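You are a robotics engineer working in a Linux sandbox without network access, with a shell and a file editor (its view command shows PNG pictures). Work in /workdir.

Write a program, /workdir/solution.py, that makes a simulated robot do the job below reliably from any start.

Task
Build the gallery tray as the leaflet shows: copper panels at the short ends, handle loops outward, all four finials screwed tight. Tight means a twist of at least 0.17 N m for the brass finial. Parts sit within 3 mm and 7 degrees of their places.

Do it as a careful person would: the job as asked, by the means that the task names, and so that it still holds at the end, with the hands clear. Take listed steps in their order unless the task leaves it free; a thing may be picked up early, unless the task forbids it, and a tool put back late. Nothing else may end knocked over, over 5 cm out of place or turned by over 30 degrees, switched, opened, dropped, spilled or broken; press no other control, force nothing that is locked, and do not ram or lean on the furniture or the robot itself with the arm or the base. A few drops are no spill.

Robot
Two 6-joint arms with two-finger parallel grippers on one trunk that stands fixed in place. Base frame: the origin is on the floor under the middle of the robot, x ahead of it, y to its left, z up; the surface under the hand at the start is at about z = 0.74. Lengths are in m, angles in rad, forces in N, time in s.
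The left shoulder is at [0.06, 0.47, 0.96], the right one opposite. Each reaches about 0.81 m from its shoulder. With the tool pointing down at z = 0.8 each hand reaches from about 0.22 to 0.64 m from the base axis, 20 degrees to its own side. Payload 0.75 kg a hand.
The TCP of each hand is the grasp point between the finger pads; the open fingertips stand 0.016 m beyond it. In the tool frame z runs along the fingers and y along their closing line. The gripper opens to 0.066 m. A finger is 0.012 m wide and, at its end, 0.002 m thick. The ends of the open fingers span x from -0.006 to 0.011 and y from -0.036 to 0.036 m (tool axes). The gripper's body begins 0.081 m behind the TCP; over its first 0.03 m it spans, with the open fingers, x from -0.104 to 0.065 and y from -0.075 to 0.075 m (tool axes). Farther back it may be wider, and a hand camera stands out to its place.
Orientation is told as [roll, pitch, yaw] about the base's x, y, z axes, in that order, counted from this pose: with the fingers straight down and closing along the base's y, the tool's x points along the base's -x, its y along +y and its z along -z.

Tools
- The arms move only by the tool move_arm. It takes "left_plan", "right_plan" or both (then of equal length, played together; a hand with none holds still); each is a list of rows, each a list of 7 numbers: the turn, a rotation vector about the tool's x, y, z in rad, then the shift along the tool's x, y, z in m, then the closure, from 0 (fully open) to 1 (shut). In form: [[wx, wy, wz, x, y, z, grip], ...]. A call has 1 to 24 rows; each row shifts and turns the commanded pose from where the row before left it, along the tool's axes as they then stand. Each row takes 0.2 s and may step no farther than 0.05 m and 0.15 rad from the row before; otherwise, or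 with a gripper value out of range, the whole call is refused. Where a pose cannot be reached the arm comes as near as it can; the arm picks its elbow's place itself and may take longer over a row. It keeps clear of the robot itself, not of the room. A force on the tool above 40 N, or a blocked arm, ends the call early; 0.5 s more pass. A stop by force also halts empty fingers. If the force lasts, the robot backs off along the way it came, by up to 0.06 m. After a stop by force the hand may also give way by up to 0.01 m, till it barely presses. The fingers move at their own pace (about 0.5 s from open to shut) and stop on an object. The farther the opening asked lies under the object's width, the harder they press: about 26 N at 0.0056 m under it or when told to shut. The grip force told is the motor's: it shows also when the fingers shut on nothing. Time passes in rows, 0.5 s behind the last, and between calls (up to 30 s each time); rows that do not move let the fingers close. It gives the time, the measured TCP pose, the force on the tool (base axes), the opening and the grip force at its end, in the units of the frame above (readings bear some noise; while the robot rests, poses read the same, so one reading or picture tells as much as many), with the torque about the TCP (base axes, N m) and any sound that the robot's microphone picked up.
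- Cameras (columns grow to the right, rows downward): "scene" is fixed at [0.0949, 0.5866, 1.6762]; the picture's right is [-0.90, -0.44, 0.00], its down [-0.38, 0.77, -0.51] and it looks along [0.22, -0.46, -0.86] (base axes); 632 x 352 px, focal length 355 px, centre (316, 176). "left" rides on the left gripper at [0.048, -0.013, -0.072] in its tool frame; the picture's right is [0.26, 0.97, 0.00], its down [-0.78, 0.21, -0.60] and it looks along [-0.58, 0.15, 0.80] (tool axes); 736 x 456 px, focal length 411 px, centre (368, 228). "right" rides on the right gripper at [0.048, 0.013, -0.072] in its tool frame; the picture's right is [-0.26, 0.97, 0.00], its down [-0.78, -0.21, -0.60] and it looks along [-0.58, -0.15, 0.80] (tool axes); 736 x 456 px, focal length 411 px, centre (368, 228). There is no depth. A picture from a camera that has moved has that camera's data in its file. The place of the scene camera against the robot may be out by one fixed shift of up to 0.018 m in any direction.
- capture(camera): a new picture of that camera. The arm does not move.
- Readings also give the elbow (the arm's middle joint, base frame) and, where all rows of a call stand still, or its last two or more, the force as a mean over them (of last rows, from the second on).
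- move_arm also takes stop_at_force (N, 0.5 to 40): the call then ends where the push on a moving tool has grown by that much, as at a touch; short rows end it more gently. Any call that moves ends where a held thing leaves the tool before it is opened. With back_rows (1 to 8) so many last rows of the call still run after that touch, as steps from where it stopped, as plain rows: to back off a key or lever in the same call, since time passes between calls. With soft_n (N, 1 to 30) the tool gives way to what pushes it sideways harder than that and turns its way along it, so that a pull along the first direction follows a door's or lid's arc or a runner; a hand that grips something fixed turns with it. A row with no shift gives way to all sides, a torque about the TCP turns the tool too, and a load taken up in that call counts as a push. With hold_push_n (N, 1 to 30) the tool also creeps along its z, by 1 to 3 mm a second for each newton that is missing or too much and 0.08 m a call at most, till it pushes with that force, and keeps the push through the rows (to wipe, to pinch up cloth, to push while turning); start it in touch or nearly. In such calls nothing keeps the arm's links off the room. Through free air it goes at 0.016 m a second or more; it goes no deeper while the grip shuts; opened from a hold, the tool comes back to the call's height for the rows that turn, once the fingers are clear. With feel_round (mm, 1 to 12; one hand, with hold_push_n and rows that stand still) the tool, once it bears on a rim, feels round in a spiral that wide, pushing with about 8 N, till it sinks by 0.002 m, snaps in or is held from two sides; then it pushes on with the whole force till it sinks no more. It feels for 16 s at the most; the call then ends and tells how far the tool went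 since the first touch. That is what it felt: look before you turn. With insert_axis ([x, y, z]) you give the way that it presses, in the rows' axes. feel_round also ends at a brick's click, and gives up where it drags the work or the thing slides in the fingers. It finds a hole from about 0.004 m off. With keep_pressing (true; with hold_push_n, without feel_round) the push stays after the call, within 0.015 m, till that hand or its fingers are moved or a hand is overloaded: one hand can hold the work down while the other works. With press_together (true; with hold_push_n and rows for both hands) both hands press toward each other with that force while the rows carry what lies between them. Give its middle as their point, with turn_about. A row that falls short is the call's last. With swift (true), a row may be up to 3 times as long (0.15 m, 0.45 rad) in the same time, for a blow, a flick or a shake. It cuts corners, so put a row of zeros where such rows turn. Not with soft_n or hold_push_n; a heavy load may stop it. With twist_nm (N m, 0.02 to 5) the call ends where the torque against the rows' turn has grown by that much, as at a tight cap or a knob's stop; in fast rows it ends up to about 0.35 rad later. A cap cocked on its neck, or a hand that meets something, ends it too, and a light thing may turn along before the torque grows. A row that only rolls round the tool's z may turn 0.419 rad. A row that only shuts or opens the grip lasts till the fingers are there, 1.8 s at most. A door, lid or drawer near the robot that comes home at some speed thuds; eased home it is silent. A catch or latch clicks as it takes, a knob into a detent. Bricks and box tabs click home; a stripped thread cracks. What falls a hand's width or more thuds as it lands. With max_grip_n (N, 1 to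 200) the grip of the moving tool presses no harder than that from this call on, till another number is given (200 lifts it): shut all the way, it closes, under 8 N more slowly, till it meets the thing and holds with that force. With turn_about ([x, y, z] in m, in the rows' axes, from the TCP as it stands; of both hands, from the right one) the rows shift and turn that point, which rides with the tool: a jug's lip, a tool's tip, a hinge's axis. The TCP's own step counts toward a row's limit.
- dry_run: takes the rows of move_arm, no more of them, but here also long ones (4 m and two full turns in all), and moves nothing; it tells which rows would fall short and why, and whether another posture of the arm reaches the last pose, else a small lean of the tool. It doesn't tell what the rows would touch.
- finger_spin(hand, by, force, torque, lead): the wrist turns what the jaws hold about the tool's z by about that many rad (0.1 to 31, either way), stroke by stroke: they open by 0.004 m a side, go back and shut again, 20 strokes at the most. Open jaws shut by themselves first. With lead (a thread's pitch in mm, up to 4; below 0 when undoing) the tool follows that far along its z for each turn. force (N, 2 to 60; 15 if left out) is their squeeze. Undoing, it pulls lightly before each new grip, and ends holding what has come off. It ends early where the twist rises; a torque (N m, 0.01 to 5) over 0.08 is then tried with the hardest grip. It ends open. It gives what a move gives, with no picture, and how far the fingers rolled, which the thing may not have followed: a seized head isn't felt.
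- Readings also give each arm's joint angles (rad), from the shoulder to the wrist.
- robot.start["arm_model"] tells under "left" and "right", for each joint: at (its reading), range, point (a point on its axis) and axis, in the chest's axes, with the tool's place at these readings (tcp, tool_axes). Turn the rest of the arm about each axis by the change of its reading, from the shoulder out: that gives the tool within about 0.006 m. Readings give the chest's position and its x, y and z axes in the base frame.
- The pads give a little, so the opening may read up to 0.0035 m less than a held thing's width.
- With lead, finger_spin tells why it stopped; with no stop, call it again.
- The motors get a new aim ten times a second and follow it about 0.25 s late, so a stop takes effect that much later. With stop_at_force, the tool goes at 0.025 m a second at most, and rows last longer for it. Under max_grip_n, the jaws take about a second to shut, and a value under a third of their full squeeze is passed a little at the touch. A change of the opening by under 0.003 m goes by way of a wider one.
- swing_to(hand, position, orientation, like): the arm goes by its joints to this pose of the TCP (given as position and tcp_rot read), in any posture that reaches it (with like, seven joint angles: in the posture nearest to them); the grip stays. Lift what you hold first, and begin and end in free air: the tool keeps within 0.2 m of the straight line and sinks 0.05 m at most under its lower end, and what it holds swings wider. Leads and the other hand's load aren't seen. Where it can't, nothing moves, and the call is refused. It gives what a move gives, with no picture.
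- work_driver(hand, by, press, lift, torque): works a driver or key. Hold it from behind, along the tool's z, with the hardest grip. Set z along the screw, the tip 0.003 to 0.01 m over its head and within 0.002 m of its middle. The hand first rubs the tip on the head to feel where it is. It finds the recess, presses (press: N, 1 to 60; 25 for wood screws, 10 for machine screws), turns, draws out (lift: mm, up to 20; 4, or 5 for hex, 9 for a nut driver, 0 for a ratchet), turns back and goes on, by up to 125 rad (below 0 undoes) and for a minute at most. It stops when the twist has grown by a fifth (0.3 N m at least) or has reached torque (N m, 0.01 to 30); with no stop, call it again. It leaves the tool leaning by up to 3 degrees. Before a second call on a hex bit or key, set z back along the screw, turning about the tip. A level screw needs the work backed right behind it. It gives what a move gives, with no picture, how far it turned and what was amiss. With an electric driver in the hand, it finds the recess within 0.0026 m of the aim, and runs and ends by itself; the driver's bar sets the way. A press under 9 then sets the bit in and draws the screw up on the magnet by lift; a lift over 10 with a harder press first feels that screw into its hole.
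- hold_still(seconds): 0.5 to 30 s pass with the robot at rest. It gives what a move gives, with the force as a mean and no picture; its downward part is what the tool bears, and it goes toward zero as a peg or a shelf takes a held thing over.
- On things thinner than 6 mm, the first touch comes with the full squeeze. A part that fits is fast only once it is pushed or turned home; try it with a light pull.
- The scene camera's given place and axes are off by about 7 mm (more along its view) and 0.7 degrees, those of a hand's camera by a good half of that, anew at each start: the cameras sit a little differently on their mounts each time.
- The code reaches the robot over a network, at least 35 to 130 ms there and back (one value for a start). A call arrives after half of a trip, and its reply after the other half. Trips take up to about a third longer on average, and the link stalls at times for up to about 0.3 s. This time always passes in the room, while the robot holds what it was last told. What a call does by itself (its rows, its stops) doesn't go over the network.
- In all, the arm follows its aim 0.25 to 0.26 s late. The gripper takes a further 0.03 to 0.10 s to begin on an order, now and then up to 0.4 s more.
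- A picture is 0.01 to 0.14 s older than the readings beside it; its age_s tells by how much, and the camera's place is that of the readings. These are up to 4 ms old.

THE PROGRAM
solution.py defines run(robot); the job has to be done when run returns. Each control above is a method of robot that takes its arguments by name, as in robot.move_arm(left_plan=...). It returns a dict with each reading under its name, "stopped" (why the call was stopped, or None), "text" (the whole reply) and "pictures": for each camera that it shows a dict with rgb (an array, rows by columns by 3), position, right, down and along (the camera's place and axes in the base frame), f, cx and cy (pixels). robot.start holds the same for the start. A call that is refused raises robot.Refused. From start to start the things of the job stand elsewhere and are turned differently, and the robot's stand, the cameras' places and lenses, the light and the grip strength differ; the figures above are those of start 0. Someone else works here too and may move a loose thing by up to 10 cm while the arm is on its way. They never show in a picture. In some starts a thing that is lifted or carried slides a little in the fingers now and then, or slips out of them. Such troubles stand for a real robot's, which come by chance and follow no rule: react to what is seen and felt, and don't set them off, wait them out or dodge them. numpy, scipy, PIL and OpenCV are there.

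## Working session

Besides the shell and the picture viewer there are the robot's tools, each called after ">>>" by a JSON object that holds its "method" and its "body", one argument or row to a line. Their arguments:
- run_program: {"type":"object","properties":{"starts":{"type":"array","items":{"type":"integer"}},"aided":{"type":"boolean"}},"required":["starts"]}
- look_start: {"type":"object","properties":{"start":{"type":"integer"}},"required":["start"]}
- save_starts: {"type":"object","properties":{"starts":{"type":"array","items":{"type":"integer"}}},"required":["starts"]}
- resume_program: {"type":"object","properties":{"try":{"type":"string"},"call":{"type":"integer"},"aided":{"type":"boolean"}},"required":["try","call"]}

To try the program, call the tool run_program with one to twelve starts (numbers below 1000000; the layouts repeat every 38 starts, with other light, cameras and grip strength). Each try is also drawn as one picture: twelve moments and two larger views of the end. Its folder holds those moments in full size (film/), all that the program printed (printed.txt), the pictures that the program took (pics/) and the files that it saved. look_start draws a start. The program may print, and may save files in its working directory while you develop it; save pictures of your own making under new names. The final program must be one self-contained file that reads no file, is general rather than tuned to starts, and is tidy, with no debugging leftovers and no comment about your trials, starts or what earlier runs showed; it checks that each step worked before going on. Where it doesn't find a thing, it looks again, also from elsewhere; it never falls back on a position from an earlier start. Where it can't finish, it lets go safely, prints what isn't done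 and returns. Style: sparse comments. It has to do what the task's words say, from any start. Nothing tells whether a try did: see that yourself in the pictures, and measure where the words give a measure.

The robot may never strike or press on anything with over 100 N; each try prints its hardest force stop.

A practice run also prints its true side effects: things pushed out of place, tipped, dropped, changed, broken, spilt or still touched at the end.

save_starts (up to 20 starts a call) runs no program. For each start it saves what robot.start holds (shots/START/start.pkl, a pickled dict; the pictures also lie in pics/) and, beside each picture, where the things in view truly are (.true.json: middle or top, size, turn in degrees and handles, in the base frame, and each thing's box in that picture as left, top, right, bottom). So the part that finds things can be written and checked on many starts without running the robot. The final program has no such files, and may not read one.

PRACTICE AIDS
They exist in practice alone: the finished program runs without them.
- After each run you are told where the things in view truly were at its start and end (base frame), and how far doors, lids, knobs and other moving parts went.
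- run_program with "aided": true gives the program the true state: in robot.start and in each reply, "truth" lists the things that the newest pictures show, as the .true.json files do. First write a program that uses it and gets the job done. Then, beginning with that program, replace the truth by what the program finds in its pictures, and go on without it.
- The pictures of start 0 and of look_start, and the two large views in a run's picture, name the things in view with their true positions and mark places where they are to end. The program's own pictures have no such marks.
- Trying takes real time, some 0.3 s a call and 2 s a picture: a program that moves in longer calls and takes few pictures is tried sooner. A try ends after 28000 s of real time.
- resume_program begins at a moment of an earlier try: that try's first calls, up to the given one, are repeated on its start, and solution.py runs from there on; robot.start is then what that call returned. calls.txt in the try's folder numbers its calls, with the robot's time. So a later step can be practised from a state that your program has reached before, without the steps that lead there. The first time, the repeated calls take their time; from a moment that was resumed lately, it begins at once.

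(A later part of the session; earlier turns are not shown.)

```bash
cd /workdir; cat src/70_build.py dev/hooks.py dev/e11.py dev/off.py dev/show.py
```

```text
# ---------------------------------------------------------------- handling the parts

class Lost(Failed):
    def __init__(self, part):
        super().__init__(f"a {part.shape.name} is not where it was")
        self.part = part


class Handler(Workplace):
    def see_tray(self, pic, near, least=40, play=1):
        """Refits the tray; tells whether the picture pins it down at the pose near."""
        scene, arm = self.scene, pic.arm
        boxes = scene.boxes(arm.part) + (arm.part.shape.solid(pic.tcp @ arm.hold) if arm.part else [])
        T = flat(*scene.tray[:2, 3], TABLE + FLOOR, yaw_of(scene.tray))
        frame = pose(T[:3, :3], [*near[:2, 3], TABLE + FLOOR])
        fit = refit(pic, T, facing(pic, scene.tray, TRAY.edges, boxes), frame, np.array([1, 1, 15 * play, 2.5 * play, 2.5 * play, 0.5]) * MM)
        log('    tray', fit.count, fit.match, fit.x * 1e3, fit.doubt * 1e3)
        if fit.count < least or fit.match < 0.55:
            return False
        scene.move_tray(fit.pose)
        return fit.doubt[3:5].max() < 0.0004

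    def see_load(self, pic):
        """Refits the held part, which can only have slid or turned between the pads."""
        arm, shape = pic.arm, pic.arm.part.shape
        edges = np.vstack([shape.edges, shape.flowers]) if shape in PANELS else shape.edges
        T = pic.tcp @ arm.hold
        fit = refit(pic, T, facing(pic, T, edges, shape.solid(T)), pic.tcp @ shift(z=0.01),
                    np.array([10, 60, 15, 2.5, 0.4, 2]) * MM)
        log('    load', fit.count, fit.match, fit.x * 1e3, fit.doubt * 1e3)
        if fit.match > 0.4:
            arm.hold = inv(pic.tcp) @ fit.pose
        return fit.match > 0.4

    def see_part(self, pic, part, play):
        fit = locate(pic, part.shape, part.pose, self.scene.boxes(part), play)
        log('    part', *((fit.count, fit.match, fit.colour, untwist(inv(part.pose) @ fit.pose) * 1e3) if fit else ['none']))
        if fit:
            part.pose = fit.pose
        return bool(fit)

    def find_tray(self, arm):
        """Looks at the whole tray, wherever it has got to."""
        scene = self.scene
        for aside in (0, 0), (0, 0.07), (0, -0.07), (0.07, 0), (-0.07, 0):
            pic = self.look_at(scene.tray[:3, 3] + [*aside, 0], [arm], distance=0.3)
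            if pic:
                if self.see_tray(pic, scene.tray, 150):
                    return
                before = scene.tray
                for T in tray_guesses(pic):
                    scene.move_tray(T @ flat(0, 0, 0, PI * (angle(T, before) > PI / 2)))
                    if self.see_tray(pic, T, 150, 2):
                        return
                scene.move_tray(before)
        raise Failed("the tray is not to be seen")

    def seek(self, shape, point):
        """Looks for a missing part, first round the point, then all over the table."""
        scene = self.scene
        rests = [shift(z=z) @ T for T in RESTS[shape] for z in (TABLE, TABLE + FLOOR)] + [IN_RACK] * (shape in PANELS)
        point = np.r_[point[:2], TABLE + 0.02]
        others = sorted(self.table_points(), key=lambda p: norm(p - point))
        for pic in itertools.chain(self.sweep([point]), self.sweep(others)):
            for _, fit in sorted([s for rest in rests for s in scene.sight(pic, shape, rest)], key=lambda s: -s[1].count)[:2]:
                log('    sighted', fit.match, fit.seen, fit.pose[:3, 3] * 1e3, fit.pose[2, 2])
                close = self.look_at(apply(fit.pose, shape.middle), distance=0.22, turns=(40, -40, 80, -80))
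                if close:
                    scene.gather([pic, close], [s for rest in rests for s in scene.sight(close, shape, rest)])
                if not scene.missing(shape):
                    log('    found', scene.parts[-1].score, scene.parts[-1].middle * 1e3, scene.parts[-1].pose[2, 2])
                    return

    def holds(self, arm):
        width = GRIPS[arm.part.shape].width
        return max(0.001, width - 0.0035) < arm.gap < width + 0.002

    def check_grip(self, arm):
        if not self.holds(arm):
            raise Failed(f"the {arm.part.shape.name} is not in the fingers")

    def take(self, move):
        arm, part, grip = move.arm, move.part, GRIPS[move.part.shape]
        part.pose = part.pose @ move.turn

        def grasp(height=0):
            return shift(z=height) @ part.pose @ move.grasp

        if part.slot is None:
            pic = self.look_at((part.middle + grasp()[:3, 3]) / 2, [arm], distance=0.21, near=grasp())
            if not pic or not self.see_part(pic, part, 0.004):
                raise Lost(part)
        over = part.shape.heights(part.pose)[1] + 0.022 - grasp()[2, 3]
        self.travel(arm, hover(grasp(), 0.02))
        arm.spread(max(grip.opening, 0.036))
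        arm.ease(grasp(over + 0.015), 0.02)
        arm.ease(grasp(over + 0.006))
        if part.slot is None and not self.see_part(arm.look(), part, 0.002):
            log('    NOT SEEN CLOSE')
        arm.spread(grip.opening)
        arm.ease(grasp(over))
        arm.move(grasp(), 0.006)
        log('    at grasp', untwist(inv(grasp()) @ arm.tcp) * 1e3)
        if (arm.tcp - grasp())[2, 3] > 0.002:
            arm.move(grasp(-min(0.004, (arm.tcp - grasp())[2, 3])))
        if (arm.tcp - grasp())[2, 3] > 0.005:
            raise Failed(f"the fingers do not get down to the {part.shape.name}")
        arm.fingers(0)
        arm.part, arm.hold = part, twist(untwist(inv(arm.tcp) @ grasp()) * [0, 1, 0, 1, 0, 1]) @ inv(move.grasp)
        log('    gap', arm.gap * 1e3, untwist(inv(grasp()) @ arm.tcp) * 1e3)
        self.check_grip(arm)

    def carry(self, arm, to, on_tray):
        """Brings the held part over the pose to, by way of a pose that shows the tray; tells whether it is there."""
        scene = self.scene
        T = to @ inv(arm.hold)
        T = hover(T, T[2, 3] - arm.part.shape.heights(to)[0])
        self.rise(arm)
        self.check_grip(arm)
        boxes = scene.boxes(arm.part)

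        def worth(P):
            view = View(arm, arm.motors(P))
            edges = facing(view, scene.tray, TRAY.edges[::3], boxes + arm.part.shape.solid(P @ arm.hold))
            across = 1 - edges[view.shows(apply(scene.tray, edges[:, :3])), 3:5] ** 2
            return min(across.sum(0).min(), 30) - 50 * apart(P, T)

        drawn_back = [shift(*rot_z(yaw_of(T)) @ X * d) @ T for d in (-0.04, 0.04, 0.08, 0.12, 0.16, 0.2, 0.25)]
        self.travel(arm, max([T] + [P for P in drawn_back if on_tray and free_cost(arm, P, boxes) < np.inf], key=worth))
        self.check_grip(arm)
        pic = arm.look()
        self.see_load(pic)
        return self.see_tray(pic, to)

    def height_over(self, arm, to):
        middle = arm.part.shape.middle
        return (apply(arm.tcp @ arm.hold, middle) - apply(to, middle))[2]

    def enter(self, arm, place, entry):
        """Lines the held part up with its seat on the tray and starts it there; tells whether it went in."""
        def goal(height):
            return shift(z=height) @ place() @ inv(arm.hold)

        def entered():
            height = self.height_over(arm, place())
            log('    probe', (height - entry) * 1e3, (arm.tcp - goal(0))[:2, 3] * 1e3, arm.force)
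            return height < entry - 0.004

        arm.ease(goal(entry + 0.016))
        arm.ease(goal(entry + 0.009))
        pic = arm.look()
        self.see_load(pic)
        self.see_tray(pic, goal(0))
        arm.ease(goal(entry + 0.004))
        deep = goal(entry - 0.01)
        arm.move(deep, 0.003)
        if entered() or arm.part.shape is FINIAL:
            return True
        for radius in (0.0015, 0.003):
            arm.follow([shift(*rot_z(a) @ X * radius) @ deep for a in np.linspace(0, 2 * PI, 11)] + [deep])
            if entered():
                return True
        arm.move(goal(entry + 0.025))
        return False

    def give(self, arm, target, slot=None):
        part, scene = arm.part, self.scene
        on_tray, seat = scene.over_tray(target[:3, 3]), inv(scene.tray) @ target

        def place():
            return scene.tray @ seat if on_tray else target

        if not self.carry(arm, target, on_tray) and on_tray:
            self.find_tray(arm)
        T = place() @ inv(arm.hold)
        T = hover(T, T[2, 3] - part.shape.heights(target)[0])
        if apart(T, arm.tcp) > 0.01:
            self.travel(arm, T)
        if slot is not None or part.shape in PANELS and abs(target[2, 1]) < 0.3:
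            entry = GRIPS[part.shape].entry - 0.0175 * (part.shape is POST and abs(seat[0, 3]) < 0.01) if on_tray else 0.01
            if not any(self.enter(arm, place, entry) for _ in range(3)):
                raise Failed(f"the {part.shape.name} does not go in")
            if part.shape is FINIAL:
                return self.screw(arm, slot)
        to = place()
        arm.move(shift(z=-0.002) @ to @ inv(arm.hold), 0.006)
        log('    seated', self.height_over(arm, to) * 1e3, (arm.tcp @ arm.hold - to)[:2, 3] * 1e3, arm.force)
        part.pose, part.slot, arm.part = to, slot, None
        arm.fingers(GRIPS[part.shape].opening)
        pic = self.look_at(0.8 * part.middle + 0.2 * scene.tray[:3, 3], [arm], distance=0.23, near=arm.tcp)
        if pic:
            self.see_tray(pic, to)
            keep = part.pose
            self.see_part(pic, part, 0.002)
            part.pose = keep

    def pull_tray(self, step):
        """Slides the tray by a part that sits on its middle line; tells whether there was one to hold."""
        scene, moves = self.scene, []
        for part in scene.riders():
            lever = (part.middle - scene.tray[:3, 3]) * [1, 1, 0]
            if part.slot is not None and norm(np.cross(lever, step)) < 0.01 * norm(step):
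                to = shift(*step) @ part.pose
                take = grip_costs(self.arms, part.shape, part.pose, scene.boxes(part))
                moves.append(Move(self.arms, part, take, grip_costs(self.arms, part.shape, to, []), to))
                moves[-1].cost += DETOUR * (lever @ step < 0)
        move = min(moves, key=lambda m: m.cost, default=None)
        if move is None or move.cost == np.inf:
            return False
        arm, start = move.arm, scene.tray
        log('PULL', step * 1e3, move.part.shape.name, move.cost, arm.name)
        self.take(move)
        before = arm.tcp
        arm.move(shift(*step) @ arm.true_pose(arm.goal), 0.004)
        log('    pulled', (arm.tcp - before)[:3, 3] * 1e3, arm.force)
        scene.move_tray(shift(*(arm.tcp - before)[:2, 3]) @ start)
        arm.move(arm.tcp)
        arm.part = None
        arm.fingers(GRIPS[move.part.shape].opening)
        self.find_tray(arm)
        return True

    def screw(self, arm, slot):
        part = arm.part
        to = self.scene.tray @ slot
        for k in range(6):
            arm.read(self.robot.finger_spin(hand=arm.name, by=12.0, torque=0.25, lead=1.0))
            log('    spin', re.sub(r'(left|right|chest)[ _][a-z_ ]+: .*\n?', '', arm.reply['text']), (arm.tcp - to)[:3, 3] * 1e3, arm.q, arm.gap)
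            pic = arm.look()
            self.see_tray(pic, to)
            to = self.scene.tray @ slot
            T = shift(z=0.005) @ to
            fit = refit(pic, T, facing(pic, T, FINIAL.edges, FINIAL.solid(T)), T, np.array([5, 5, .01, 1, 1, 4]) * MM)
            log('    finial', fit.match, (fit.pose - to)[:3, 3] * 1e3)
            if arm.reply['stopped']:
                break
        arm.lose_step()
        arm.spread(0.04)
        part.pose, part.slot, arm.part = to, slot, None
        self.rise(arm)


class Builder(Handler):
    def halfway_places(self, part):
        """Free places where a part can be set down to be taken anew, the handiest for both arms first."""
        scene, shape = self.scene, part.shape
        if shape in PANELS:
            places = [scene.tray @ S for S in [slot(0, 0, 0, 90)] + scene.open_slots(shape)]
            return [T for T in places if all(apart(T, other.pose) > 0.045 for other in scene.parts)]
        turns = {FINIAL: [0], POST: (0, 30, 60), RAIL: (0, 15, -15), HANDLE: range(0, 360, 30)}[shape]
        places, boxes = [], scene.boxes(part)
        for p, turn in itertools.product(grid(range(220, 621, 15), range(-240, 241, 30), [0]), turns):
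            T = flat(*p[:2], TABLE + FLOOR * scene.over_tray(p), yaw_of(scene.tray) + turn * DEG)
            if scene.on_table(apply(T, shape.corners)):
                room = clearance(apply(shift(z=0.02 * scene.over_tray(p)) @ T, shape.edges[::3, :3]), 0, boxes + PLATFORM)
                if room > 0.008:
                    places.append((norm(p[:2] - [0.3, 0]) - 3 * room + RANDOM.uniform(0, 0.1), T))
        return [T for _, T in sorted(places, key=lambda place: place[0])[:50]]

    def plan(self, shape):
        """The next move for a kind of part: straight to its place if that is easy, or else halfway."""
        scene, arms = self.scene, self.arms
        takes = [(part, grip_costs(arms, shape, part.pose, scene.boxes(part))) for part in scene.loose(shape)]
        gives = [(S, grip_costs(arms, shape, scene.tray @ S, scene.boxes(*scene.loose(shape)), shape is FINIAL))
                 for S in scene.open_slots(shape)]
        moves = [[Move(arms, part, take, give, scene.tray @ S, S) for S, give in gives] for part, take in takes]
        pairs = list(zip(*linear_sum_assignment([[min(move.cost, 100) for move in row] for row in moves])))
        i, j = min(pairs, key=lambda pair: moves[pair[0]][pair[1]].cost)
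        best, (part, take) = moves[i][j], takes[i]
        for T in self.halfway_places(part) if best.cost > DETOUR else []:
            there = grip_costs(arms, shape, T, scene.boxes(part))
            move = Move(arms, part, take, there, T)
            move.cost += Move(arms, part, there, gives[j][1], T).cost + DETOUR
            best = min(best, move, key=lambda m: m.cost)
        return best

    def draw_tray_in(self):
        """Slides the tray, as little as will do, to where both hands reach its corners upright."""
        scene = self.scene
        boxes = scene.boxes(TRAY, *scene.riders()) + PLATFORM
        outline = apply(scene.tray, slab(147, 84.5, -9, 0, 5)[:, :3])

        def strain(step):
            corners = [tool((scene.tray @ S)[:3, 3] + step + 0.04 * Z) for S in SLOTS[FINIAL]]
            return max(0.565, *[min(arm.stretch(T) for arm in self.arms) for T in corners]) + 0.2 * norm(step)

        def free(a, b):
            return all(scene.on_table(apply(shift(*s) @ scene.tray, TRAY.corners[:8] * 0.8))
                       and clearance(outline + s, 0, boxes) > 0.008 for s in (a / 2, a, a + b / 2, a + b))

        ways = [(scene.tray[:3, 1] * y, scene.tray[:3, 0] * x) for x, y, _ in grid(*[range(-120, 121, 20)] * 2, [0])]
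        ways.sort(key=lambda way: strain(sum(way)) + 0.003 * sum(step.any() for step in way))
        way = next((way for way in ways if not sum(way).any() or free(*way)))
        return strain(0) > 0.582 and any([step.any() and self.pull_tray(step) for step in way])

    def recover(self, trouble):
        """Gets the hands free again after a step has failed."""
        scene, arm = self.scene, self.busy
        part = trouble.part if isinstance(trouble, Lost) else arm.part
        if arm.part and self.holds(arm):
            self.give(arm, part.pose, part.slot)
        elif part:
            self.last_seen = arm.tcp[:3, 3] if arm.part else part.middle
            scene.parts.remove(part)
            if arm.part:
                arm.part = None
                arm.fingers(max(arm.gap + 0.01, GRIPS[part.shape].opening))
        self.rise(arm)

    def advance(self, shape):
        scene = self.scene
        if scene.missing(shape):
            self.seek(shape, self.last_seen)
        if not scene.loose(shape):
            raise Failed(f"a {shape.name} is nowhere to be seen")
        if shape is FINIAL:
            self.draw_tray_in()
        move = self.plan(shape)
        if move.cost == np.inf and self.draw_tray_in():
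            move = self.plan(shape)
        if move.cost == np.inf:
            raise Failed(f"a {shape.name} or its place is out of reach")
        log_move(self, move)
        self.take(move)
        self.give(move.arm, move.to, move.slot)

    def build(self, shapes=SLOTS):
        self.last_seen = self.scene.tray[:3, 3]
        for shape in shapes:
            troubles = 0
            for _ in range(4 * len(SLOTS[shape]) + 6):
                if not self.scene.open_slots(shape) or troubles > 2:
                    break
                try:
                    save_state(self)
                    self.advance(shape)
                except Failed as trouble:
                    log('TROUBLE', trouble)
                    troubles += 1
                    self.recover(trouble)

# ---- dev hooks
import pickle, os, time, copy, sys, re
np.set_printoptions(precision=1, suppress=True, linewidth=200)
_LOGF = open('log.txt', 'a', buffering=1)
CALLS = []; NOW = [0, 0]
def log(*a): print('[%d %ds p%d]' % (len(CALLS), NOW[0], NOW[1] - 1), *[('%.3g' % v if isinstance(v, (float, np.floating)) else v) for v in a], file=_LOGF)
class Rec:
    def __init__(s, robot):
        s._r = robot; s.start = robot.start; s.Refused = robot.Refused; s.f = open('calls.pkl', 'wb'); s.n = 0
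        pickle.dump(robot.start, s.f)
    def __getattr__(s, k):
        def f(**kw):
            try: r = getattr(s._r, k)(**kw)
            except s.Refused as e:
                pickle.dump((k, kw, str(e)), s.f); s.f.flush(); log('REFUSED', k, e); raise
            c = dict(r); c['pictures'] = {n: {a: b for a, b in p.items() if a != 'rgb'} for n, p in r['pictures'].items()}
            CALLS.append(k); pickle.dump((k, kw, c), s.f); s.f.flush(); NOW[0] = r.get('time') or NOW[0]
            if r.get('truth'): s.truth = r['truth']
            ex = {a: b for a, b in c.items() if not a.startswith(('left_', 'right_', 'chest', 'left joints', 'right joints')) and a not in ('pictures', 'truth', 'text', 'time', 'taken') and b}
            if ex: log('  reply', k, ex)
            return r
        return f
_SHOTF = open('shots.pkl', 'wb'); _look = Arm.look
def _shot(arm):
    p = _look(arm); NOW[1] += 1
    pickle.dump(dict(tag=sys._getframe(1).f_code.co_name, h=arm.name, call=len(CALLS), camera=p.camera, tcp=p.tcp, gap=p.gap, q=p.q, hold=arm.hold, held=arm.part and arm.part.shape.name, truth=arm.robot.__dict__.get('truth'),
                     scene=JOB and JOB[0].scene and (JOB[0].scene.tray, [(q.shape.name, q.pose, q.slot is not None) for q in JOB[0].scene.parts if q is not arm.part])), _SHOTF); _SHOTF.flush(); return p
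Arm.look = _shot
JOB = []; _init = Workplace.__init__
def _init2(self, robot): JOB.append(self); _init(self, Rec(robot))
Workplace.__init__ = _init2
def save_state(b):
    sc=b.scene
    pickle.dump(dict(tray=sc.tray,leaflet=sc.leaflet,rack=sc.rack,footing=sc.footing,x=b.calx,mounts=[a.mount for a in b.arms],busy=b.arms.index(b.busy),
        parts=[(p.shape.name,p.pose,None if p.slot is None else [S is p.slot for S in SLOTS[p.shape]].index(True)) for p in sc.parts]),open('state_%d.pkl'%len(CALLS),'wb'))
def load_state(b,f):
    d=pickle.load(open(f,'rb'));sc=b.scene=Scene(d['tray']);sc.leaflet,sc.rack,sc.footing,b.calx=d['leaflet'],d['rack'],d['footing'],d['x'];SH={s.name:s for s in SLOTS}
    for i,a in enumerate(b.arms): a.mount=d['mounts'][i];a.calibrate(d['x'][18*i:18*i+18]);a.get_in_step()
    b.busy=b.arms[d['busy']]
    for n,T,k in d['parts']: sc.parts.append(Part(SH[n],T));sc.parts[-1].slot=None if k is None else SLOTS[SH[n]][k]
def log_move(b,m):
    G=GRIPS[m.part.shape];j=[g is m.grasp for g in G.poses].index(True)
    log('MOVE',m.part.shape.name,m.cost,m.arm.name,m.part.middle*1e3,m.to[:3,3]*1e3,G.tilts[j],round(m.grasp[0,3]*1e3),'RELAY'*(m.slot is None))
START=int(os.getcwd().split('start')[-1].split('_')[0]) if 'start' in os.getcwd() else 0
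def run(robot):
    b=Builder(robot);b.survey()
    if START in (0,13,15): b.build((POST,BRASS,COPPER))
    else:
        for sh in (RAIL,HANDLE,FINIAL):
            for S in SLOTS[sh]: S[2,3]-=.002
            GRIPS[sh].entry+=.002
        del SLOTS[FINIAL][1:3]
        b.scene.missing=lambda s,f=b.scene.missing:f(s)+2*(s is FINIAL)
        b.build((RAIL,HANDLE,FINIAL))
import pickle,sys,glob,os
exec(''.join(open(f).read() for f in sorted(glob.glob('/workdir/src/*.py'))))
np.set_printoptions(precision=2, suppress=True, linewidth=200)
class FakeArm:
    def __init__(s,name): s.name=name; s.side=1 if name=='left' else -1
    def true_pose(s,q): return s.tcp
    lens=410.9,np.array([367.5,227.5]),np.array([736,456])
def mkpic(s):
    a=FakeArm(s['h']);a.q=s['q'];a.gap=s['gap'];a.tcp=s['tcp'];a.eye=inv(s['tcp'])@s['camera'];a.cast=s.get('cast',np.zeros(2))
    p=Picture(dict(rgb=cv2.imdecode(s['png'],1) if 'png' in s else cv2.imread(s['file'])[:,:,::-1].copy(),f=410.9,cx=368,cy=228),a);p.tag=s['tag'];p.truth=s.get('truth');return p
def rect(p,F,half,cell,step=0.005):
    im=np.ascontiguousarray(p.from_above(p.rgb,F,half,cell)[:,:,::-1]); o=im.copy()
    for ax in (0,1):
        n=int(half[ax]/step)
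        for k in range(-n,n+1):
            c=int(round((k*step+half[ax])/cell))
            if ax==0: cv2.line(o,(c,0),(c,9999),(0,0,255),1); cv2.putText(im,'%g'%round(k*step*1e3,1),(c+1,10),0,.35,(255,255,0),1);cv2.putText(o,'%g'%round(k*step*1e3,1),(c+1,10),0,.35,(255,255,0),1)
            else: cv2.line(o,(0,c),(9999,c),(0,0,255),1); cv2.putText(im,'%g'%round(k*step*1e3,1),(0,c-1),0,.35,(255,255,0),1);cv2.putText(o,'%g'%round(k*step*1e3,1),(0,c-1),0,.35,(255,255,0),1)
    return cv2.addWeighted(im,.7,o,.3,0)
def hs(ims):
    H=max(i.shape[0] for i in ims); return np.hstack([np.pad(i,((0,H-i.shape[0]),(0,2),(0,0))) for i in ims])
def vs(ims):
    H=max(i.shape[1] for i in ims); return np.vstack([np.pad(i,((0,2),(0,H-i.shape[1]),(0,0))) for i in ims])
def ray(p,uv): d=p.camera[:3,:3]@np.r_[(np.array(uv)-p.centre)/p.f,1]; return p.camera[:3,3],d/norm(d)
def tri(obs):
    A=np.zeros((3,3));b=np.zeros(3)
    for p,uv in obs:
        o,d=ray(p,uv);M=np.eye(3)-np.outer(d,d);A+=M;b+=M@o
    X=np.linalg.solve(A,b);return X,[norm(np.cross(X-ray(p,uv)[0],ray(p,uv)[1]))*1e3 for p,uv in obs]
def onz(p,uv,z): o,d=ray(p,uv); return o+d*(z-o[2])/d[2]
def calls(run):
    f=open(run+'/calls.pkl','rb');o=[]
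    while 1:
        try:o.append(pickle.load(f))
        except Exception:return o
class FakeRobot:
    def __init__(s,start): s.start=start
def draw(p,T,edges,im=None,col=(0,0,255),sc=1):
    if im is None: im=cv2.resize(np.ascontiguousarray(p.rgb[:,:,::-1]),None,fx=sc,fy=sc,interpolation=cv2.INTER_CUBIC)
    for u in p.project(apply(inv(p.camera)@T,edges[:,:3])):
        if abs(u).max()<3000: cv2.circle(im,tuple(np.round(((u+.5)*sc-.5)*16).astype(int)),14,col,-1,cv2.LINE_AA,4)
    return im
SH={s.name:s for s in SLOTS}
def shots(run):
    f=open(run+'/shots.pkl','rb');o=[]
    while 1:
        try:o.append(pickle.load(f))
        except Exception:break
    F=sorted([g for g in glob.glob(run+'/pics/*.png') if 'scene' not in g and int(os.path.basename(g).split('_')[0])],key=lambda g:int(os.path.basename(g).split('_')[0]))
    for s,g in zip(o,F[-len(o):] if len(F)>len(o)+1 else F): s['file']=g
    return o
def log(*a): print(*a)
def load(run):
    d=pickle.load(open(run+'/scene.pkl','rb'));R=FakeRobot(pickle.load(open(run+'/calls.pkl','rb')));arms=[Arm(R,'left'),Arm(R,'right')]
    for i,a in enumerate(arms): a.calibrate(d['x'][18*i:18*i+18])
    sc=Scene(d['tray']);sc.leaflet=d['leaflet'];sc.rack=d['rack']
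    for n,T,s in d['parts']: sc.parts.append(Part(SH[n],T));sc.parts[-1].score=s;sc.footing=np.vstack([sc.footing,apply(T,SH[n].corners)])
    return arms,sc
def top(sc,truth=(),k=400):
    im=np.full((int(.7*k),int(1.4*k),3),255,np.uint8);px=lambda P:np.c_[(.7-P[:,1])*k,(.82-P[:,0])*k].astype(np.int32);C=grid(*[(-1000,1000)]*3)
    def bx(b,col): cv2.polylines(im,[cv2.convexHull(px(apply(b[0],C*b[1])))],True,col,1)
    for b in PLATFORM+sc.rack+TRAY.solid(sc.tray): bx(b,(90,90,90))
    T,h=sc.leaflet;cv2.polylines(im,[px(apply(T,[(-.1,h[1],-.1),(-.1,-h[1],-.1),(-.1,-h[1],.2),(-.1,h[1],.2)]))],True,(200,0,200),1)
    for p in sc.parts:
        for b in p.shape.solid(p.pose): bx(b,{'steel':(255,0,0),'brass':(0,160,200),'copper':(0,0,255),'wood':(0,60,100)}[p.shape.colour])
        cv2.putText(im,'%.1f'%getattr(p,'score',0),tuple(px(p.middle[None])[0]+[5,-3]),0,.3,(0,0,0),1)
    for t in truth: cv2.circle(im,tuple(px(np.array([t['centre']]))[0]),2,(0,200,0),-1)
    return im
exec(open('dev/off.py').read())
ims=[];sc=float(os.environ.get('SC',1))
for a in sys.argv[1:]:
    if not a.lstrip('-').isdigit(): S=shots(glob.glob('runs/*'+a)[-1]);continue
    s=S[int(a)];p=mkpic(s);im=np.ascontiguousarray(p.rgb[:,:,::-1])
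    if s['scene'] and not os.environ.get('RAW'):
        W,P=s['scene'];L=[(TRAY,W,(255,0,255))]+[(SH[n],T,(0,0,255)) for n,T,_ in P]+([(SH[s['held']],p.tcp@s['hold'],(255,255,0))] if s['held'] else []);B=[b for sh,T,_ in L for b in sh.solid(T)]
        for sh,T,c in L:
            e=facing(p,T,sh.edges if c[0]!=255 or sh not in PANELS else np.vstack([sh.edges,sh.flowers]),B);e=e[p.at(p.clear,p.pixels(apply(T,e[:,:3])))];draw(p,T,e[::1 if c[1] else 2],im,c)
    cv2.putText(im,'%s %s %s'%(a,s['tag'],s['h']),(5,450),0,.6,(0,255,255),2);ims.append(cv2.resize(im,None,fx=sc,fy=sc,interpolation=cv2.INTER_AREA if sc<1 else cv2.INTER_CUBIC))
n=max(1,int(2.05/sc));cv2.imwrite('tmp/a.png',vs([hs(ims[i:i+n]) for i in range(0,len(ims),n)]))
```

```bash
cd /workdir; grep -v ease runs/015_start0/log.txt | cut -c1-200 | awk 'NR>60' | head -120
```

```text
[191 305s p64]     tray 208 0.835 [ 0.7  0.5  2.3 -0.2  0.   0.2] [0.9 0.9 1.3 0.2 0.1 0.2]
[195 308s p65]     load 74 0.74 [-0.  -0.3 -4.1 -0.1  0.1  0.1] [3.8 6.4 5.1 0.2 0.1 0.3]
[195 308s p65]     tray 120 0.789 [-0.  -0.1  0.7 -0.  -0.3 -0. ] [0.9 1.  1.6 0.2 0.1 0.2]
[197 311s p65]     probe -1.66 [ 1.1 -2.5] [-0.7  0.8  9.2]
[198 314s p65]     probe -10.8 [ 0.7 -1.1] [ 3.9 -5.2 -1.7]
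[199 317s p65]     seated 6.01 [ 0.7 -2.6] [-2.   3.1  3.3]
[203 322s p66]     tray 344 0.873 [ 0.9  0.2 -0.6  0.  -0.   0.6] [0.9 0.9 1.1 0.1 0.1 0.2]
[203 322s p66]     part 90 0.726 0.92 [-0.  -0.   2.8  0.   0.5 -0.2]
[203 322s p66] MOVE post 3.99 left [607.2 304.9 760. ] [385.   0. 750.] 10 -1 RELAY
[205 327s p67]     part 84 0.627 0.92 [ 0.  -0.  -2.3  0.2 -0.  -0.1]
[209 331s p68]     part 96 0.716 0.92 [ 0.   0.   2.1  0.1  0.1 -0.2]
[211 334s p68]     at grasp [ 1.2 -1.8 -0.9 -1.   0.5 -0.8]
[212 335s p68]     gap 19.6 [ 1.2 -1.8 -0.9 -0.8  0.5 -0.4]
[215 340s p69]     load 68 0.756 [ 6.9 11.8  1.6 -0.1  0.5 -0.4] [4.5 7.2 6.6 0.3 0.1 0.3]
[215 340s p69]     tray 442 0.834 [ 0.9  0.9  1.7 -0.3 -0.1 -0.1] [0.8 0.8 0.8 0.1 0.1 0.1]
[216 345s p69]     seated 0.631 [ 1.9 -1.1] [-1.1  0.4  4.3]
[220 350s p70]     tray 768 0.827 [ 1.   0.5 -0.8  0.1  0.2 -0.1] [0.8 0.6 0.5 0.1 0.1 0.1]
[220 350s p70]     part none
[220 350s p70] MOVE post 0.802 right [384.9  -0.2 769.3] [506.7 -65.6 749.8] 20 -1 
[223 358s p71]     part 80 0.597 0.92 [  0.    0.  -11.1  -0.   -2.1   0.1]
[227 362s p72]     part 73 0.566 0.92 [-0.  -0.   7.   0.3 -0.2  0.3]
[229 365s p72]     at grasp [-0.2  5.5 -0.6 -0.   0.6 -0. ]
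[230 366s p72]     gap 19.6 [-1.5  5.5 -1.5  0.2  0.8  0.3]
[233 370s p73]     load 49 0.551 [ 2.1  1.9 11.3 -0.1  0.7 -0.2] [5.3 7.7 5.5 0.4 0.1 0.5]
[233 370s p73]     tray 254 0.852 [ 0.3 -0.1  1.4  0.1  0.2 -0.1] [0.9 0.9 1.3 0.1 0.2 0.2]
[237 374s p74]     load 59 0.634 [-2.1  3.2 -1.2  0.3  0.1 -0.5] [4.6 5.9 5.2 0.2 0.1 0.3]
[237 374s p74]     tray 11 0.733 [ 0.   0.   0.2 -0.1 -0.4  0. ] [ 1.   1.  14.8  0.1  0.4  0.5]
[239 377s p74]     probe -10.2 [-0.  -0.7] [ 0.6 -0.4  0.4]
[240 380s p74]     seated 0.593 [ 0.4 -0.3] [-0.4 -1.2  4.6]
[244 384s p75]     tray 278 0.845 [ 0.6  0.5 -1.8 -0.1 -0.   0.2] [1.  0.9 1.  0.1 0.1 0.2]
[244 384s p75]     part 100 0.806 0.92 [-0.  -0.  17.4  0.4 -0.1 -0.1]
[244 384s p75] MOVE brass panel 0.182 left [504.  504.  771.3] [372.2 115.3 750.2] 0 0 
[247 390s p76]     part 141 0.788 0.828 [ 0.   0.  -0.   0.7  0.5 -0.2]
[251 394s p77]     part 94 0.729 0.855 [ 0.  -0.  -1.1 -0.7  0.1 -0.5]
[253 397s p77]     at grasp [ 2.3 -3.3 -0.7 -0.8 -0.2 -0.3]
[254 398s p77]     gap 2.2 [ 0.3 -2.3  1.3 -0.8 -0.6  0.2]
[257 404s p78]     load 97 0.758 [ 9.5  6.3 -1.   0.   0.4 -1.5] [2.4 8.3 2.9 0.1 0.1 0.5]
[257 404s p78]     tray 322 0.821 [ 0.3  0.2 -0.7  0.1  0.2  0.5] [0.9 1.  1.  0.1 0.1 0.2]
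[260 407s p79]     load 104 0.8 [-2.9 -5.6 -3.5 -0.1  0.2  0.1] [2.4 8.3 2.8 0.1 0.1 0.5]
[260 407s p79]     tray 246 0.914 [ 0.5 -0.  -0.1 -0.1 -0.1  0.3] [0.9 0.9 1.1 0.1 0.1 0.1]
[262 410s p79]     probe -10.2 [ 0.6 -0.2] [ 0.3 -0.4  0.9]
[263 411s p79]     seated 0.185 [ 0.8 -0.6] [-0.5  1.3  7.4]
[267 416s p80]     tray 793 0.813 [ 1.1 -0.6  2.1 -0.1 -0.1  0.5] [0.8 0.6 0.5 0.1 0.1 0.1]
[267 416s p80]     part 121 0.864 0.94 [ 0.   0.  -7.2  0.4  0.6  0.1]
[267 416s p80] MOVE brass panel 0.286 left [500.7 432.3 771.4] [497.1 121.8 750.3] 0 0 
[269 420s p81]     part 140 0.795 0.955 [ 0.   0.  -0.5 -0.3  0.1 -0.3]
[273 424s p82]     part 98 0.754 0.94 [ 0.   0.   0.9 -0.7  0.1 -0.4]
[275 427s p82]     at grasp [ 0.4 -0.4 -3.6  0.4 -0.5  0.5]
[276 428s p82]     gap 2.2 [ 0.3 -2.4 -1.6  0.4 -0.5  1. ]
[279 434s p83]     load 95 0.742 [ -1.9 -10.4   1.7  -0.3   0.5  -0.4] [2.7 9.4 2.9 0.2 0.1 0.6]
[279 434s p83]     tray 336 0.713 [ 0.1  0.  -1.1 -0.3 -0.1  0.2] [0.9 0.9 0.7 0.1 0.1 0.2]
[282 436s p84]     load 89 0.685 [ 1.6 -7.6  0.8 -0.2  0.1  0.5] [ 2.6 10.4  3.1  0.2  0.1  0.5]
[282 436s p84]     tray 310 0.724 [ 0.4  0.1  0.4  0.3 -0.   0.3] [0.9 0.8 0.6 0.1 0.1 0.2]
[284 439s p84]     probe -1.24 [ 3.2 -2.2] [-1.9  1.4  9.1]
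[285 442s p84]     probe -3.87 [ 2.3 -2.9] [ 2.2 -1.9  1.6]
[286 445s p84]     probe -7.88 [ 2.  -2.3] [ 4.2 -4.  -0.2]
[287 447s p84]     seated 16.2 [ 3.5 -3.2] [-7.5  6.6 19.9]
[291 453s p85]     tray 547 0.848 [-0.3 -0.2 -0.5 -0.2 -0.1 -0. ] [0.9 0.7 0.6 0.1 0.  0.1]
[291 453s p85]     part none
[291 453s p85] MOVE brass panel 0.327 left [498.6 396.2 771.4] [378.8  -9.6 749.9] 10 -1 
[293 457s p86]     part 130 0.818 0.892 [ 0.   0.  -0.1 -0.3  0.  -0.2]
[297 460s p87]     part 81 0.659 0.841 [ 0.   0.   0.1 -1.2  0.1 -0.1]
[299 464s p87]     at grasp [-0.7 -3.8 -0.8  0.1 -0.8  0.7]
[300 465s p87]     gap 2.2 [ 4.7 -2.   2.1  0.5 -0.4  1.3]
[303 470s p88]     load 102 0.81 [ 2.5 -5.6 -1.8 -0.8  0.5 -1.1] [2.6 7.1 2.8 0.1 0.1 0.4]
[303 470s p88]     tray 277 0.78 [0.5 0.5 1.6 0.2 0.4 0.7] [0.9 0.9 1.3 0.1 0.1 0.2]
[306 473s p89]     load 99 0.762 [ 2.1  0.8 -0.8 -0.1  0.1  0.5] [2.6 6.8 2.7 0.1 0.1 0.4]
[306 473s p89]     tray 233 0.838 [ 0.7  0.1 -1.5  0.  -0.2  0.6] [0.9 0.9 1.1 0.1 0.1 0.1]
[308 476s p89]     probe -0.301 [ 3.7 -2.6] [-0.3  1.5  9.2]
[309 479s p89]     probe -3.59 [ 3.3 -3.1] [ 4.  -5.2  1. ]
[310 482s p89]     probe -5.54 [ 2.3 -3.1] [ 4.  -4.9  0.4]
[311 483s p89]     seated 20.3 [ 4.4 -6.2] [-5.3  9.2 20.1]
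[315 488s p90]     tray 484 0.759 [ 0.4  0.2 -1.7 -0.  -0.1  0.4] [0.9 0.8 0.8 0.1 0.  0.1]
[315 488s p90]     part 113 0.649 0.866 [  0.   -0.  -14.    1.    6.1   0.2]
[315 488s p90] MOVE brass panel 2.51 left [489.8 324.4 771.5] [503.5  -3.2 750.3] 30 -3 
[317 493s p91]     part 151 0.915 0.701 [ 0.   0.  -0.3 -3.8 -0.2 -0. ]
[321 497s p92]     part none
[321 497s p92]     NOT SEEN CLOSE
[323 500s p92]     at grasp [-3.5  4.7  5.2 -0.6  1.3 -3.9]
[325 502s p92]     gap 2.2 [0.5 5.6 3.5 2.2 0.1 1.7]
[328 508s p93]     load 109 0.757 [ 2.9 -0.7  0.7 -1.5  0.7  1.3] [2.7 3.9 2.6 0.2 0.1 0.4]
[328 508s p93]     tray 74 0.529 [-0.1 -0.   1.4 -0.9 -3.3  0.1] [1.  1.  3.5 0.4 0.3 0.3]
[330 511s p94]     tray 381 0.709 [ 0.2 -0.   1.3 -0.2  0.5  0.2] [1.  0.8 0.8 0.1 0.1 0.1]
[334 516s p95]     load 97 0.678 [ 4.4 12.9 -5.   1.7  0.2  4.2] [2.8 4.4 2.7 0.2 0.1 0.5]
[334 516s p95]     tray 110 0.625 [ 0.6 -0.2 -5.3  0.2 -0.8  0.3] [1.  1.  2.  0.3 0.1 0.2]
[336 519s p95]     probe -5.08 [ 0.6 -1.4] [-0.4 -0.5  0.4]
[337 521s p95]     seated 2.84 [ 0.4 -1.5] [-0.4  0.8  0.6]
[341 525s p96]     tray 317 0.815 [ 0.2  0.3  7.2 -0.  -0.1  0.4] [0.9 0.9 1.1 0.1 0.  0.2]
[341 525s p96]     part 136 0.866 0.94 [-0.   0.  -4.8 -0.5  0.1  0.1]
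[341 525s p96] MOVE copper panel 0.176 left [503.1 468.2 771.4] [431.8 181.  750.4] 0 0 
[343 529s p97]     part 138 0.885 0.828 [ 0.   0.  -0.2 -0.3  0.2 -0.2]
[347 533s p98]     part 90 0.698 0.769 [ 0.   0.   0.7 -0.9  0.2 -0.3]
[349 536s p98]     at grasp [ 2.   1.6 -1.2 -1.2 -0.9 -0.7]
[350 537s p98]     gap 2.2 [ 0.1  3.7  0.8 -1.1 -0.6 -0.4]
[353 542s p99]     load 95 0.714 [-1.5 -3.5  2.   0.3  0.2 -2. ] [2.3 9.7 2.9 0.1 0.1 0.5]
[353 542s p99]     tray 195 0.812 [ 0.1 -0.1 -0.9 -0.2  0.2  0. ] [1.  0.9 1.2 0.1 0.1 0.2]
[356 545s p100]     load 100 0.752 [ 3.1  0.7 -2.3 -0.1  0.2  0.7] [2.3 9.2 2.8 0.2 0.1 0.5]
[356 545s p100]     tray 192 0.861 [ 0.1 -0.  -0.5 -0.   0.2  0. ] [1.  0.9 1.1 0.1 0.1 0.2]
[358 548s p100]     probe -9.42 [0.1 0. ] [1.3 0.1 0.6]
[359 549s p100]     seated 0.553 [ 0.8 -0.5] [0.4 0.3 4.2]
[363 554s p101]     tray 443 0.872 [ 0.3 -0.6  0.3  0.1 -0.   0.3] [0.9 0.8 0.7 0.  0.1 0.1]
[363 554s p101]     part 143 0.808 0.94 [-0.   0.   0.4 -0.6 -0.5  0.1]
[363 554s p101] MOVE copper panel 6.18 left [496.1 360.  771.3] [437.8  56.  750.2] 0 -15 RELAY
[365 557s p102]     part 144 0.796 0.828 [ 0.   0.   2.2  0.1  0.5 -0.2]
[369 561s p103]     part 118 0.781 0.68 [ 0.   0.  -1.5 -0.   0.2 -0.6]
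[371 564s p103]     at grasp [-0.6  0.8  1.7 -0.4 -0.6 -0.5]
[372 565s p103]     gap 2.2 [-0.7 -3.2  1.7 -0.5 -0.8 -0. ]
[375 570s p104]     load 92 0.736 [ 3.5  3.7 -3.5 -0.1  0.6 -0.6] [2.4 4.7 3.9 0.1 0.1 0.5]
[375 570s p104]     tray 427 0.775 [ 0.   1.4 -0.5 -0.1 -0.3  0.1] [0.9 0.8 0.5 0.  0.  0.1]
[378 572s p105]     load 95 0.748 [ 3.4 -3.9  1.1 -0.1  0.3  1.3] [2.3 5.2 3.7 0.1 0.1 0.5]
[378 572s p105]     tray 390 0.88 [ 0.3  0.2  0.5 -0.1  0.3  0.1] [0.9 0.7 0.5 0.  0.  0.1]
[380 576s p105]     probe -1.68 [ 2.5 -1.9] [-0.3  1.7 10. ]
[381 579s p105]     probe -2.55 [ 3.9 -2.3] [ 5.1 -4.9  3.1]
[382 582s p105]     probe -7.83 [ 3.  -0.8] [ 3.9 -3.9 -1.9]
[383 583s p105]     seated 17.9 [ 5.  -3.6] [-5.8  6.3 19.6]
[387 588s p106]     tray 509 0.833 [ 0.1  0.9  0.8  0.1 -0.1  0.3] [0.9 0.8 0.6 0.  0.  0.1]
[387 588s p106]     part none
[387 588s p106] MOVE copper panel 2.88 right [437.9  56.  769.8] [444.4 -68.9 750.4] 30 -18 
[390 596s p107]     part 96 0.658 0.866 [-0.  -0.1 81.3  3.6  2.2  0.1]
[394 601s p108]     part none
```

```bash
cd /workdir; grep -v ease runs/015_start29/log.txt | grep -A200 PULL | cut -c1-400 | head -90
```

```text
[177 277s p60] PULL [-60.    1.6  -0. ] rail 0.221 left
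[183 292s p60]     at grasp [ 1.3 -1.8 -0.3 -0.8 -0.3 -0.7]
[184 293s p60]     gap 21.1 [-1.8 -2.6  1.7 -0.8  0.4 -0.4]
[185 297s p60]     pulled [-42.1   9.1   3.6] [ 9.5 -2.5  0.8]
[190 302s p61]     tray 561 0.898 [-0.2 -0.6 44.3  3.3 -1.   0.3] [1.  0.8 0.7 0.  0.1 0.1]
[190 302s p61] PULL [ -0.5 -20.    0. ] handle 0.634 right
[197 316s p61]     at grasp [-5.4  2.6 -3.5  0.4  0.3 -0. ]
[198 317s p61]     gap 23.8 [-3.4  4.7 -3.7  0.2  0.4  1.1]
[199 319s p61]     pulled [ -5.6 -13.1   1.2] [ 4.  10.  -2.7]
[204 326s p62]     tray 582 0.915 [ -0.1   0.7 -16.4   2.5  -2.7   0.1] [0.9 0.8 0.8 0.1 0.1 0.1]
[204 326s p62] TROUBLE a handle or its place is out of reach
[204 326s p62] PULL [-40.  -0.  -0.] rail 0.229 left
[210 341s p62]     at grasp [-5.  -3.2  0.  -0.5  0.9 -0.8]
[211 342s p62]     gap 21.1 [-3.  -2.3 -0.  -0.5 -0.2 -0.3]
[212 345s p62]     pulled [-21.1   4.8   4.2] [ 8.1 -2.8 -0.9]
[217 350s p63]     tray 585 0.893 [-0.1 -1.1 26.8  1.3 -0.5  0.1] [1.  0.8 0.7 0.  0.1 0.1]
[217 350s p63] TROUBLE a handle or its place is out of reach
[217 350s p63] PULL [  0.6 -20.   -0. ] handle 0.619 right
[224 367s p63]     at grasp [ 1.1 -3.4 -1.6  0.3  0.4 -0.4]
[225 368s p63]     gap 23.8 [-4.3  1.8 -0.6  0.6  0.8 -0.2]
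[226 370s p63]     pulled [ -4.5 -12.2   0.4] [ 3.1  9.  -1.4]
[231 378s p64]     tray 582 0.924 [ -0.2   0.6 -10.4   2.4  -1.8   0.2] [0.9 0.8 0.8 0.1 0.1 0.1]
[231 378s p64] TROUBLE a handle or its place is out of reach
[231 378s p64] MOVE finial 1.91 right [457.3 -97.4 754. ] [414.1 -26.  801.3] 0 0 
[233 382s p65]     part 73 0.682 0.955 [0.  0.  0.  0.1 1.4 0. ]
[237 385s p66]     part 58 0.563 0.955 [-0.  -0.  -0.  -0.2 -0.4  0. ]
[239 389s p66]     at grasp [ 2.6 -0.  -1.3  0.6 -1.   0.9]
[240 389s p66]     gap 22.8 [ 3.6  1.  -1.3  0.9 -0.9  1.3]
[243 394s p67]     load 35 0.565 [ 6.4  7.7 -1.6  0.9  1.2  1.6] [ 6.3  7.2 15.   0.2  0.1  0.4]
[243 394s p67]     tray 224 0.875 [ 0.   0.3  1.  -0.4 -0.  -0.1] [1.  0.9 1.  0.1 0.1 0.2]
[247 398s p68]     load 41 0.641 [ 0.8 -3.7  0.3  0.   0.1 -0.1] [ 6.4  6.8 15.   0.2  0.1  0.3]
[247 398s p68]     tray 19 0.792 [-0.  -0.2 -3.8 -1.4  0.1 -0.1] [1.  1.  8.1 0.1 0.3 0.5]
[249 401s p68]     probe -6.37 [ 0.3 -0.3] [-3.7 -3.   7.9]
[250 469s p68]   reply finger_spin {'fingers rolled': 8.063, 'strokes': 6}
[250 469s p68]     spin time: 469.4
fingers rolled: 8.063
strokes: 6 [-1.4 -2.2 26.2] [0.9 0.9 0.9 0.  1.3 2.6] 0.066
[251 469s p69]     tray 117 0.807 [ 0.1  0.2 -6.2 -1.1  1.3  0.1] [0.9 1.  1.2 0.1 0.1 0.2]
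[251 469s p69]     finial 0.5 [0.2 0.2 7.8]
[252 534s p69]   reply finger_spin {'fingers rolled': 8.378, 'strokes': 8}
[252 534s p69]     spin time: 534.5
fingers rolled: 8.378
strokes: 8 [ 1.4  0.2 27.5] [0.9 0.9 0.8 0.  1.4 2.5] 0.0347
[253 534s p70]     tray 112 0.806 [ 0.   0.2  4.2  0.8 -0.6  0.4] [0.9 1.  1.3 0.1 0.1 0.2]
[253 534s p70]     finial 0.516 [-0.2  0.   6.4]
[254 602s p70]   reply finger_spin {'fingers rolled': 12.008, 'strokes': 5}
[254 602s p70]     spin time: 602.5
fingers rolled: 12.008
strokes: 5 [-4.2 -7.9 17. ] [0.9 0.9 0.9 0.  1.3 1.9] 0.066
[255 602s p71]     tray 8 0.5 [ 0.   0.  -0.   0.1  0.1  0. ] [ 1.   1.  15.   1.2  0.6  0.5]
[255 602s p71]     finial 0.209 [-2.  -1.1 10.4]
[256 663s p71]   reply finger_spin {'stopped': 'the twist at the wrist rose to the torque asked for', 'fingers rolled': 0.698, 'strokes': 3}
[256 663s p71]     spin time: 663.0
fingers rolled: 0.698
strokes: 3
stopped: the twist at the wrist rose to the torque asked for [-7.9 -1.1  4.7] [ 0.9  0.9  0.9  0.1  1.3 -0. ] 0.066
[257 663s p72]     tray 16 0.165 [ -0.    0.  -20.6  -6.6  -5.8  -0.4] [1.  1.  4.3 0.2 0.3 0.3]
[257 663s p72]     finial 0.216 [-0.8 -1.4 -6.1]
[259 666s p72] MOVE finial 6.83 right [ 507.9 -161.6  754. ] [355.  60. 750.] 15 -1 RELAY
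[261 671s p73]     part 61 0.581 0.955 [-0.  -0.  -0.  -0.4 -0.2  0.1]
[265 674s p74]     part 55 0.591 0.955 [ 0.  -0.   0.  -0.3  0.1 -0.1]
[267 677s p74]     at grasp [ 5.4  5.4 -0.3  2.  -1.7  2. ]
[268 678s p74]     gap 22.8 [ 6.   5.3  1.6  2.  -1.6  2.4]
[271 683s p75]     load 13 0.2 [-0.2  6.7  0.1 -0.3 -0.1  0.5] [ 8.4 13.4 14.7  0.3  0.1  0.5]
[271 683s p75]     tray 124 0.464 [ 0.  -0.  -7.6 -4.7 -1.  -0.1] [1.  1.  4.1 0.1 0.2 0.2]
[273 685s p76]     tray 86 0.241 [ -0.1  -0.2 -65.2  -4.4   1.1   0.2] [1.  1.  1.8 0.1 0.1 0.3]
[273 685s p76]     tray 69 0.199 [ 0.1  0.2 61.6 -4.7 -4.4 -0.2] [1.  1.  2.2 0.9 0.4 0.5]
[273 685s p76]     tray 38 0.122 [-0.2 -0.1 99.3 -1.4 -4.6  0.3] [1.  1.  3.8 1.  0.4 0.5]
[273 685s p76]     tray 64 0.182 [ 0.2  0.1 -3.5 -0.4  0.7  0. ] [1.  1.  2.3 0.8 0.4 0.5]
[275 687s p77]     tray 183 0.524 [ -0.2  -0.  -39.2  -4.6  -1.5  -0.1] [1.  1.  1.8 0.1 0.1 0.2]
[275 687s p77]     tray 63 0.394 [  0.    0.1 -41.6  12.5   4.   -0.2] [1.  1.  3.5 0.5 1.1 0.5]
[275 687s p77]     tray 52 0.212 [-0.  -0.1 -3.5 -0.3  0.1 -0. ] [1.  1.  3.2 0.5 0.5 0.4]
[275 687s p77]     tray 57 0.236 [ -0.   -0.  -18.4   5.9  14.7  -0.1] [1.  1.  3.  0.7 0.4 0.4]
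[277 689s p78]     tray 62 0.272 [ -0.   -0.  -50.3  -4.2   2.2   0.1] [1.  1.  2.4 0.1 0.2 0.4]
[277 689s p78]     tray 38 0.0934 [-0.1 -0.1  2.6 -0.1 -1.7 -0.1] [1.  1.  3.5 0.6 0.8 0.4]
[277 689s p78]     tray 52 0.131 [-0.  -0.  -6.4 -7.8  4.8 -0. ] [1.  1.  4.3 0.6 0.9 0.5]
[277 689s p78]     tray 57 0.129 [  0.   -0.1  30.8 -10.7  -9.9   0.2] [1.  1.  3.8 0.5 0.9 0.5]
[279 691s p79]     tray 152 0.62 [  0.    0.  -47.9  -4.5  -1.4  -0.3] [1.  1.  2.6 0.2 0.1 0.3]
[281 697s p79]     seated 1.02 [1.  0.4] [-0.2 -0.8  5.2]
[285 701s p80]     tray 421 0.905 [  0.2   0.5 -53.4  -0.5   2.2   0.6] [0.9 0.8 0.7 0.1 0.1 0.1]
[285 701s p80]     part 64 0.667 0.955 [-0.   0.   0.   3.6 -1.6  0.1]
[285 701s p80] MOVE finial 1.87 left [352.4  54.9 764.2] [298.6 222.4 801.5] 0 0 
[288 709s p81]     part 66 0.635 0.955 [-0.  -0.  -0.   1.7  3.7 -0.1]
[292 713s p82]     part 50 0.51 0.955 [ 0.  -0.  -0.   0.  -0.2 -0.2]
[294 716s p82]     at grasp [-0.7  1.5  0.6  1.4  0.1  1.1]
[295 717s p82]     gap 22.8 [-2.6  1.6  1.7  1.6  0.3  1.6]
[298 721s p83]     load 23 0.404 [ -8.7 -23.1  -1.9  -3.    0.8  -2. ] [ 6.9  9.1 15.   0.2  0.1  0.4]
[298 721s p83]     tray 367 0.915 [-0.5 -1.3  0.9  0.  -0.   0.5] [0.8 0.6 0.7 0.1 0.1 0.2]
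[301 724s p84]     load 31 0.5 [-3.  -9.2 -0.1 -0.1  0.1  0.2] [ 5.7  7.4 14.6  0.2  0.1  0.4]
[301 724s p84]     tray 289 0.895 [-0.9 -1.1  0.9 -0.2 -0.   0.4] [0.9 0.6 0.8 0.1 0.1 0.2]
```

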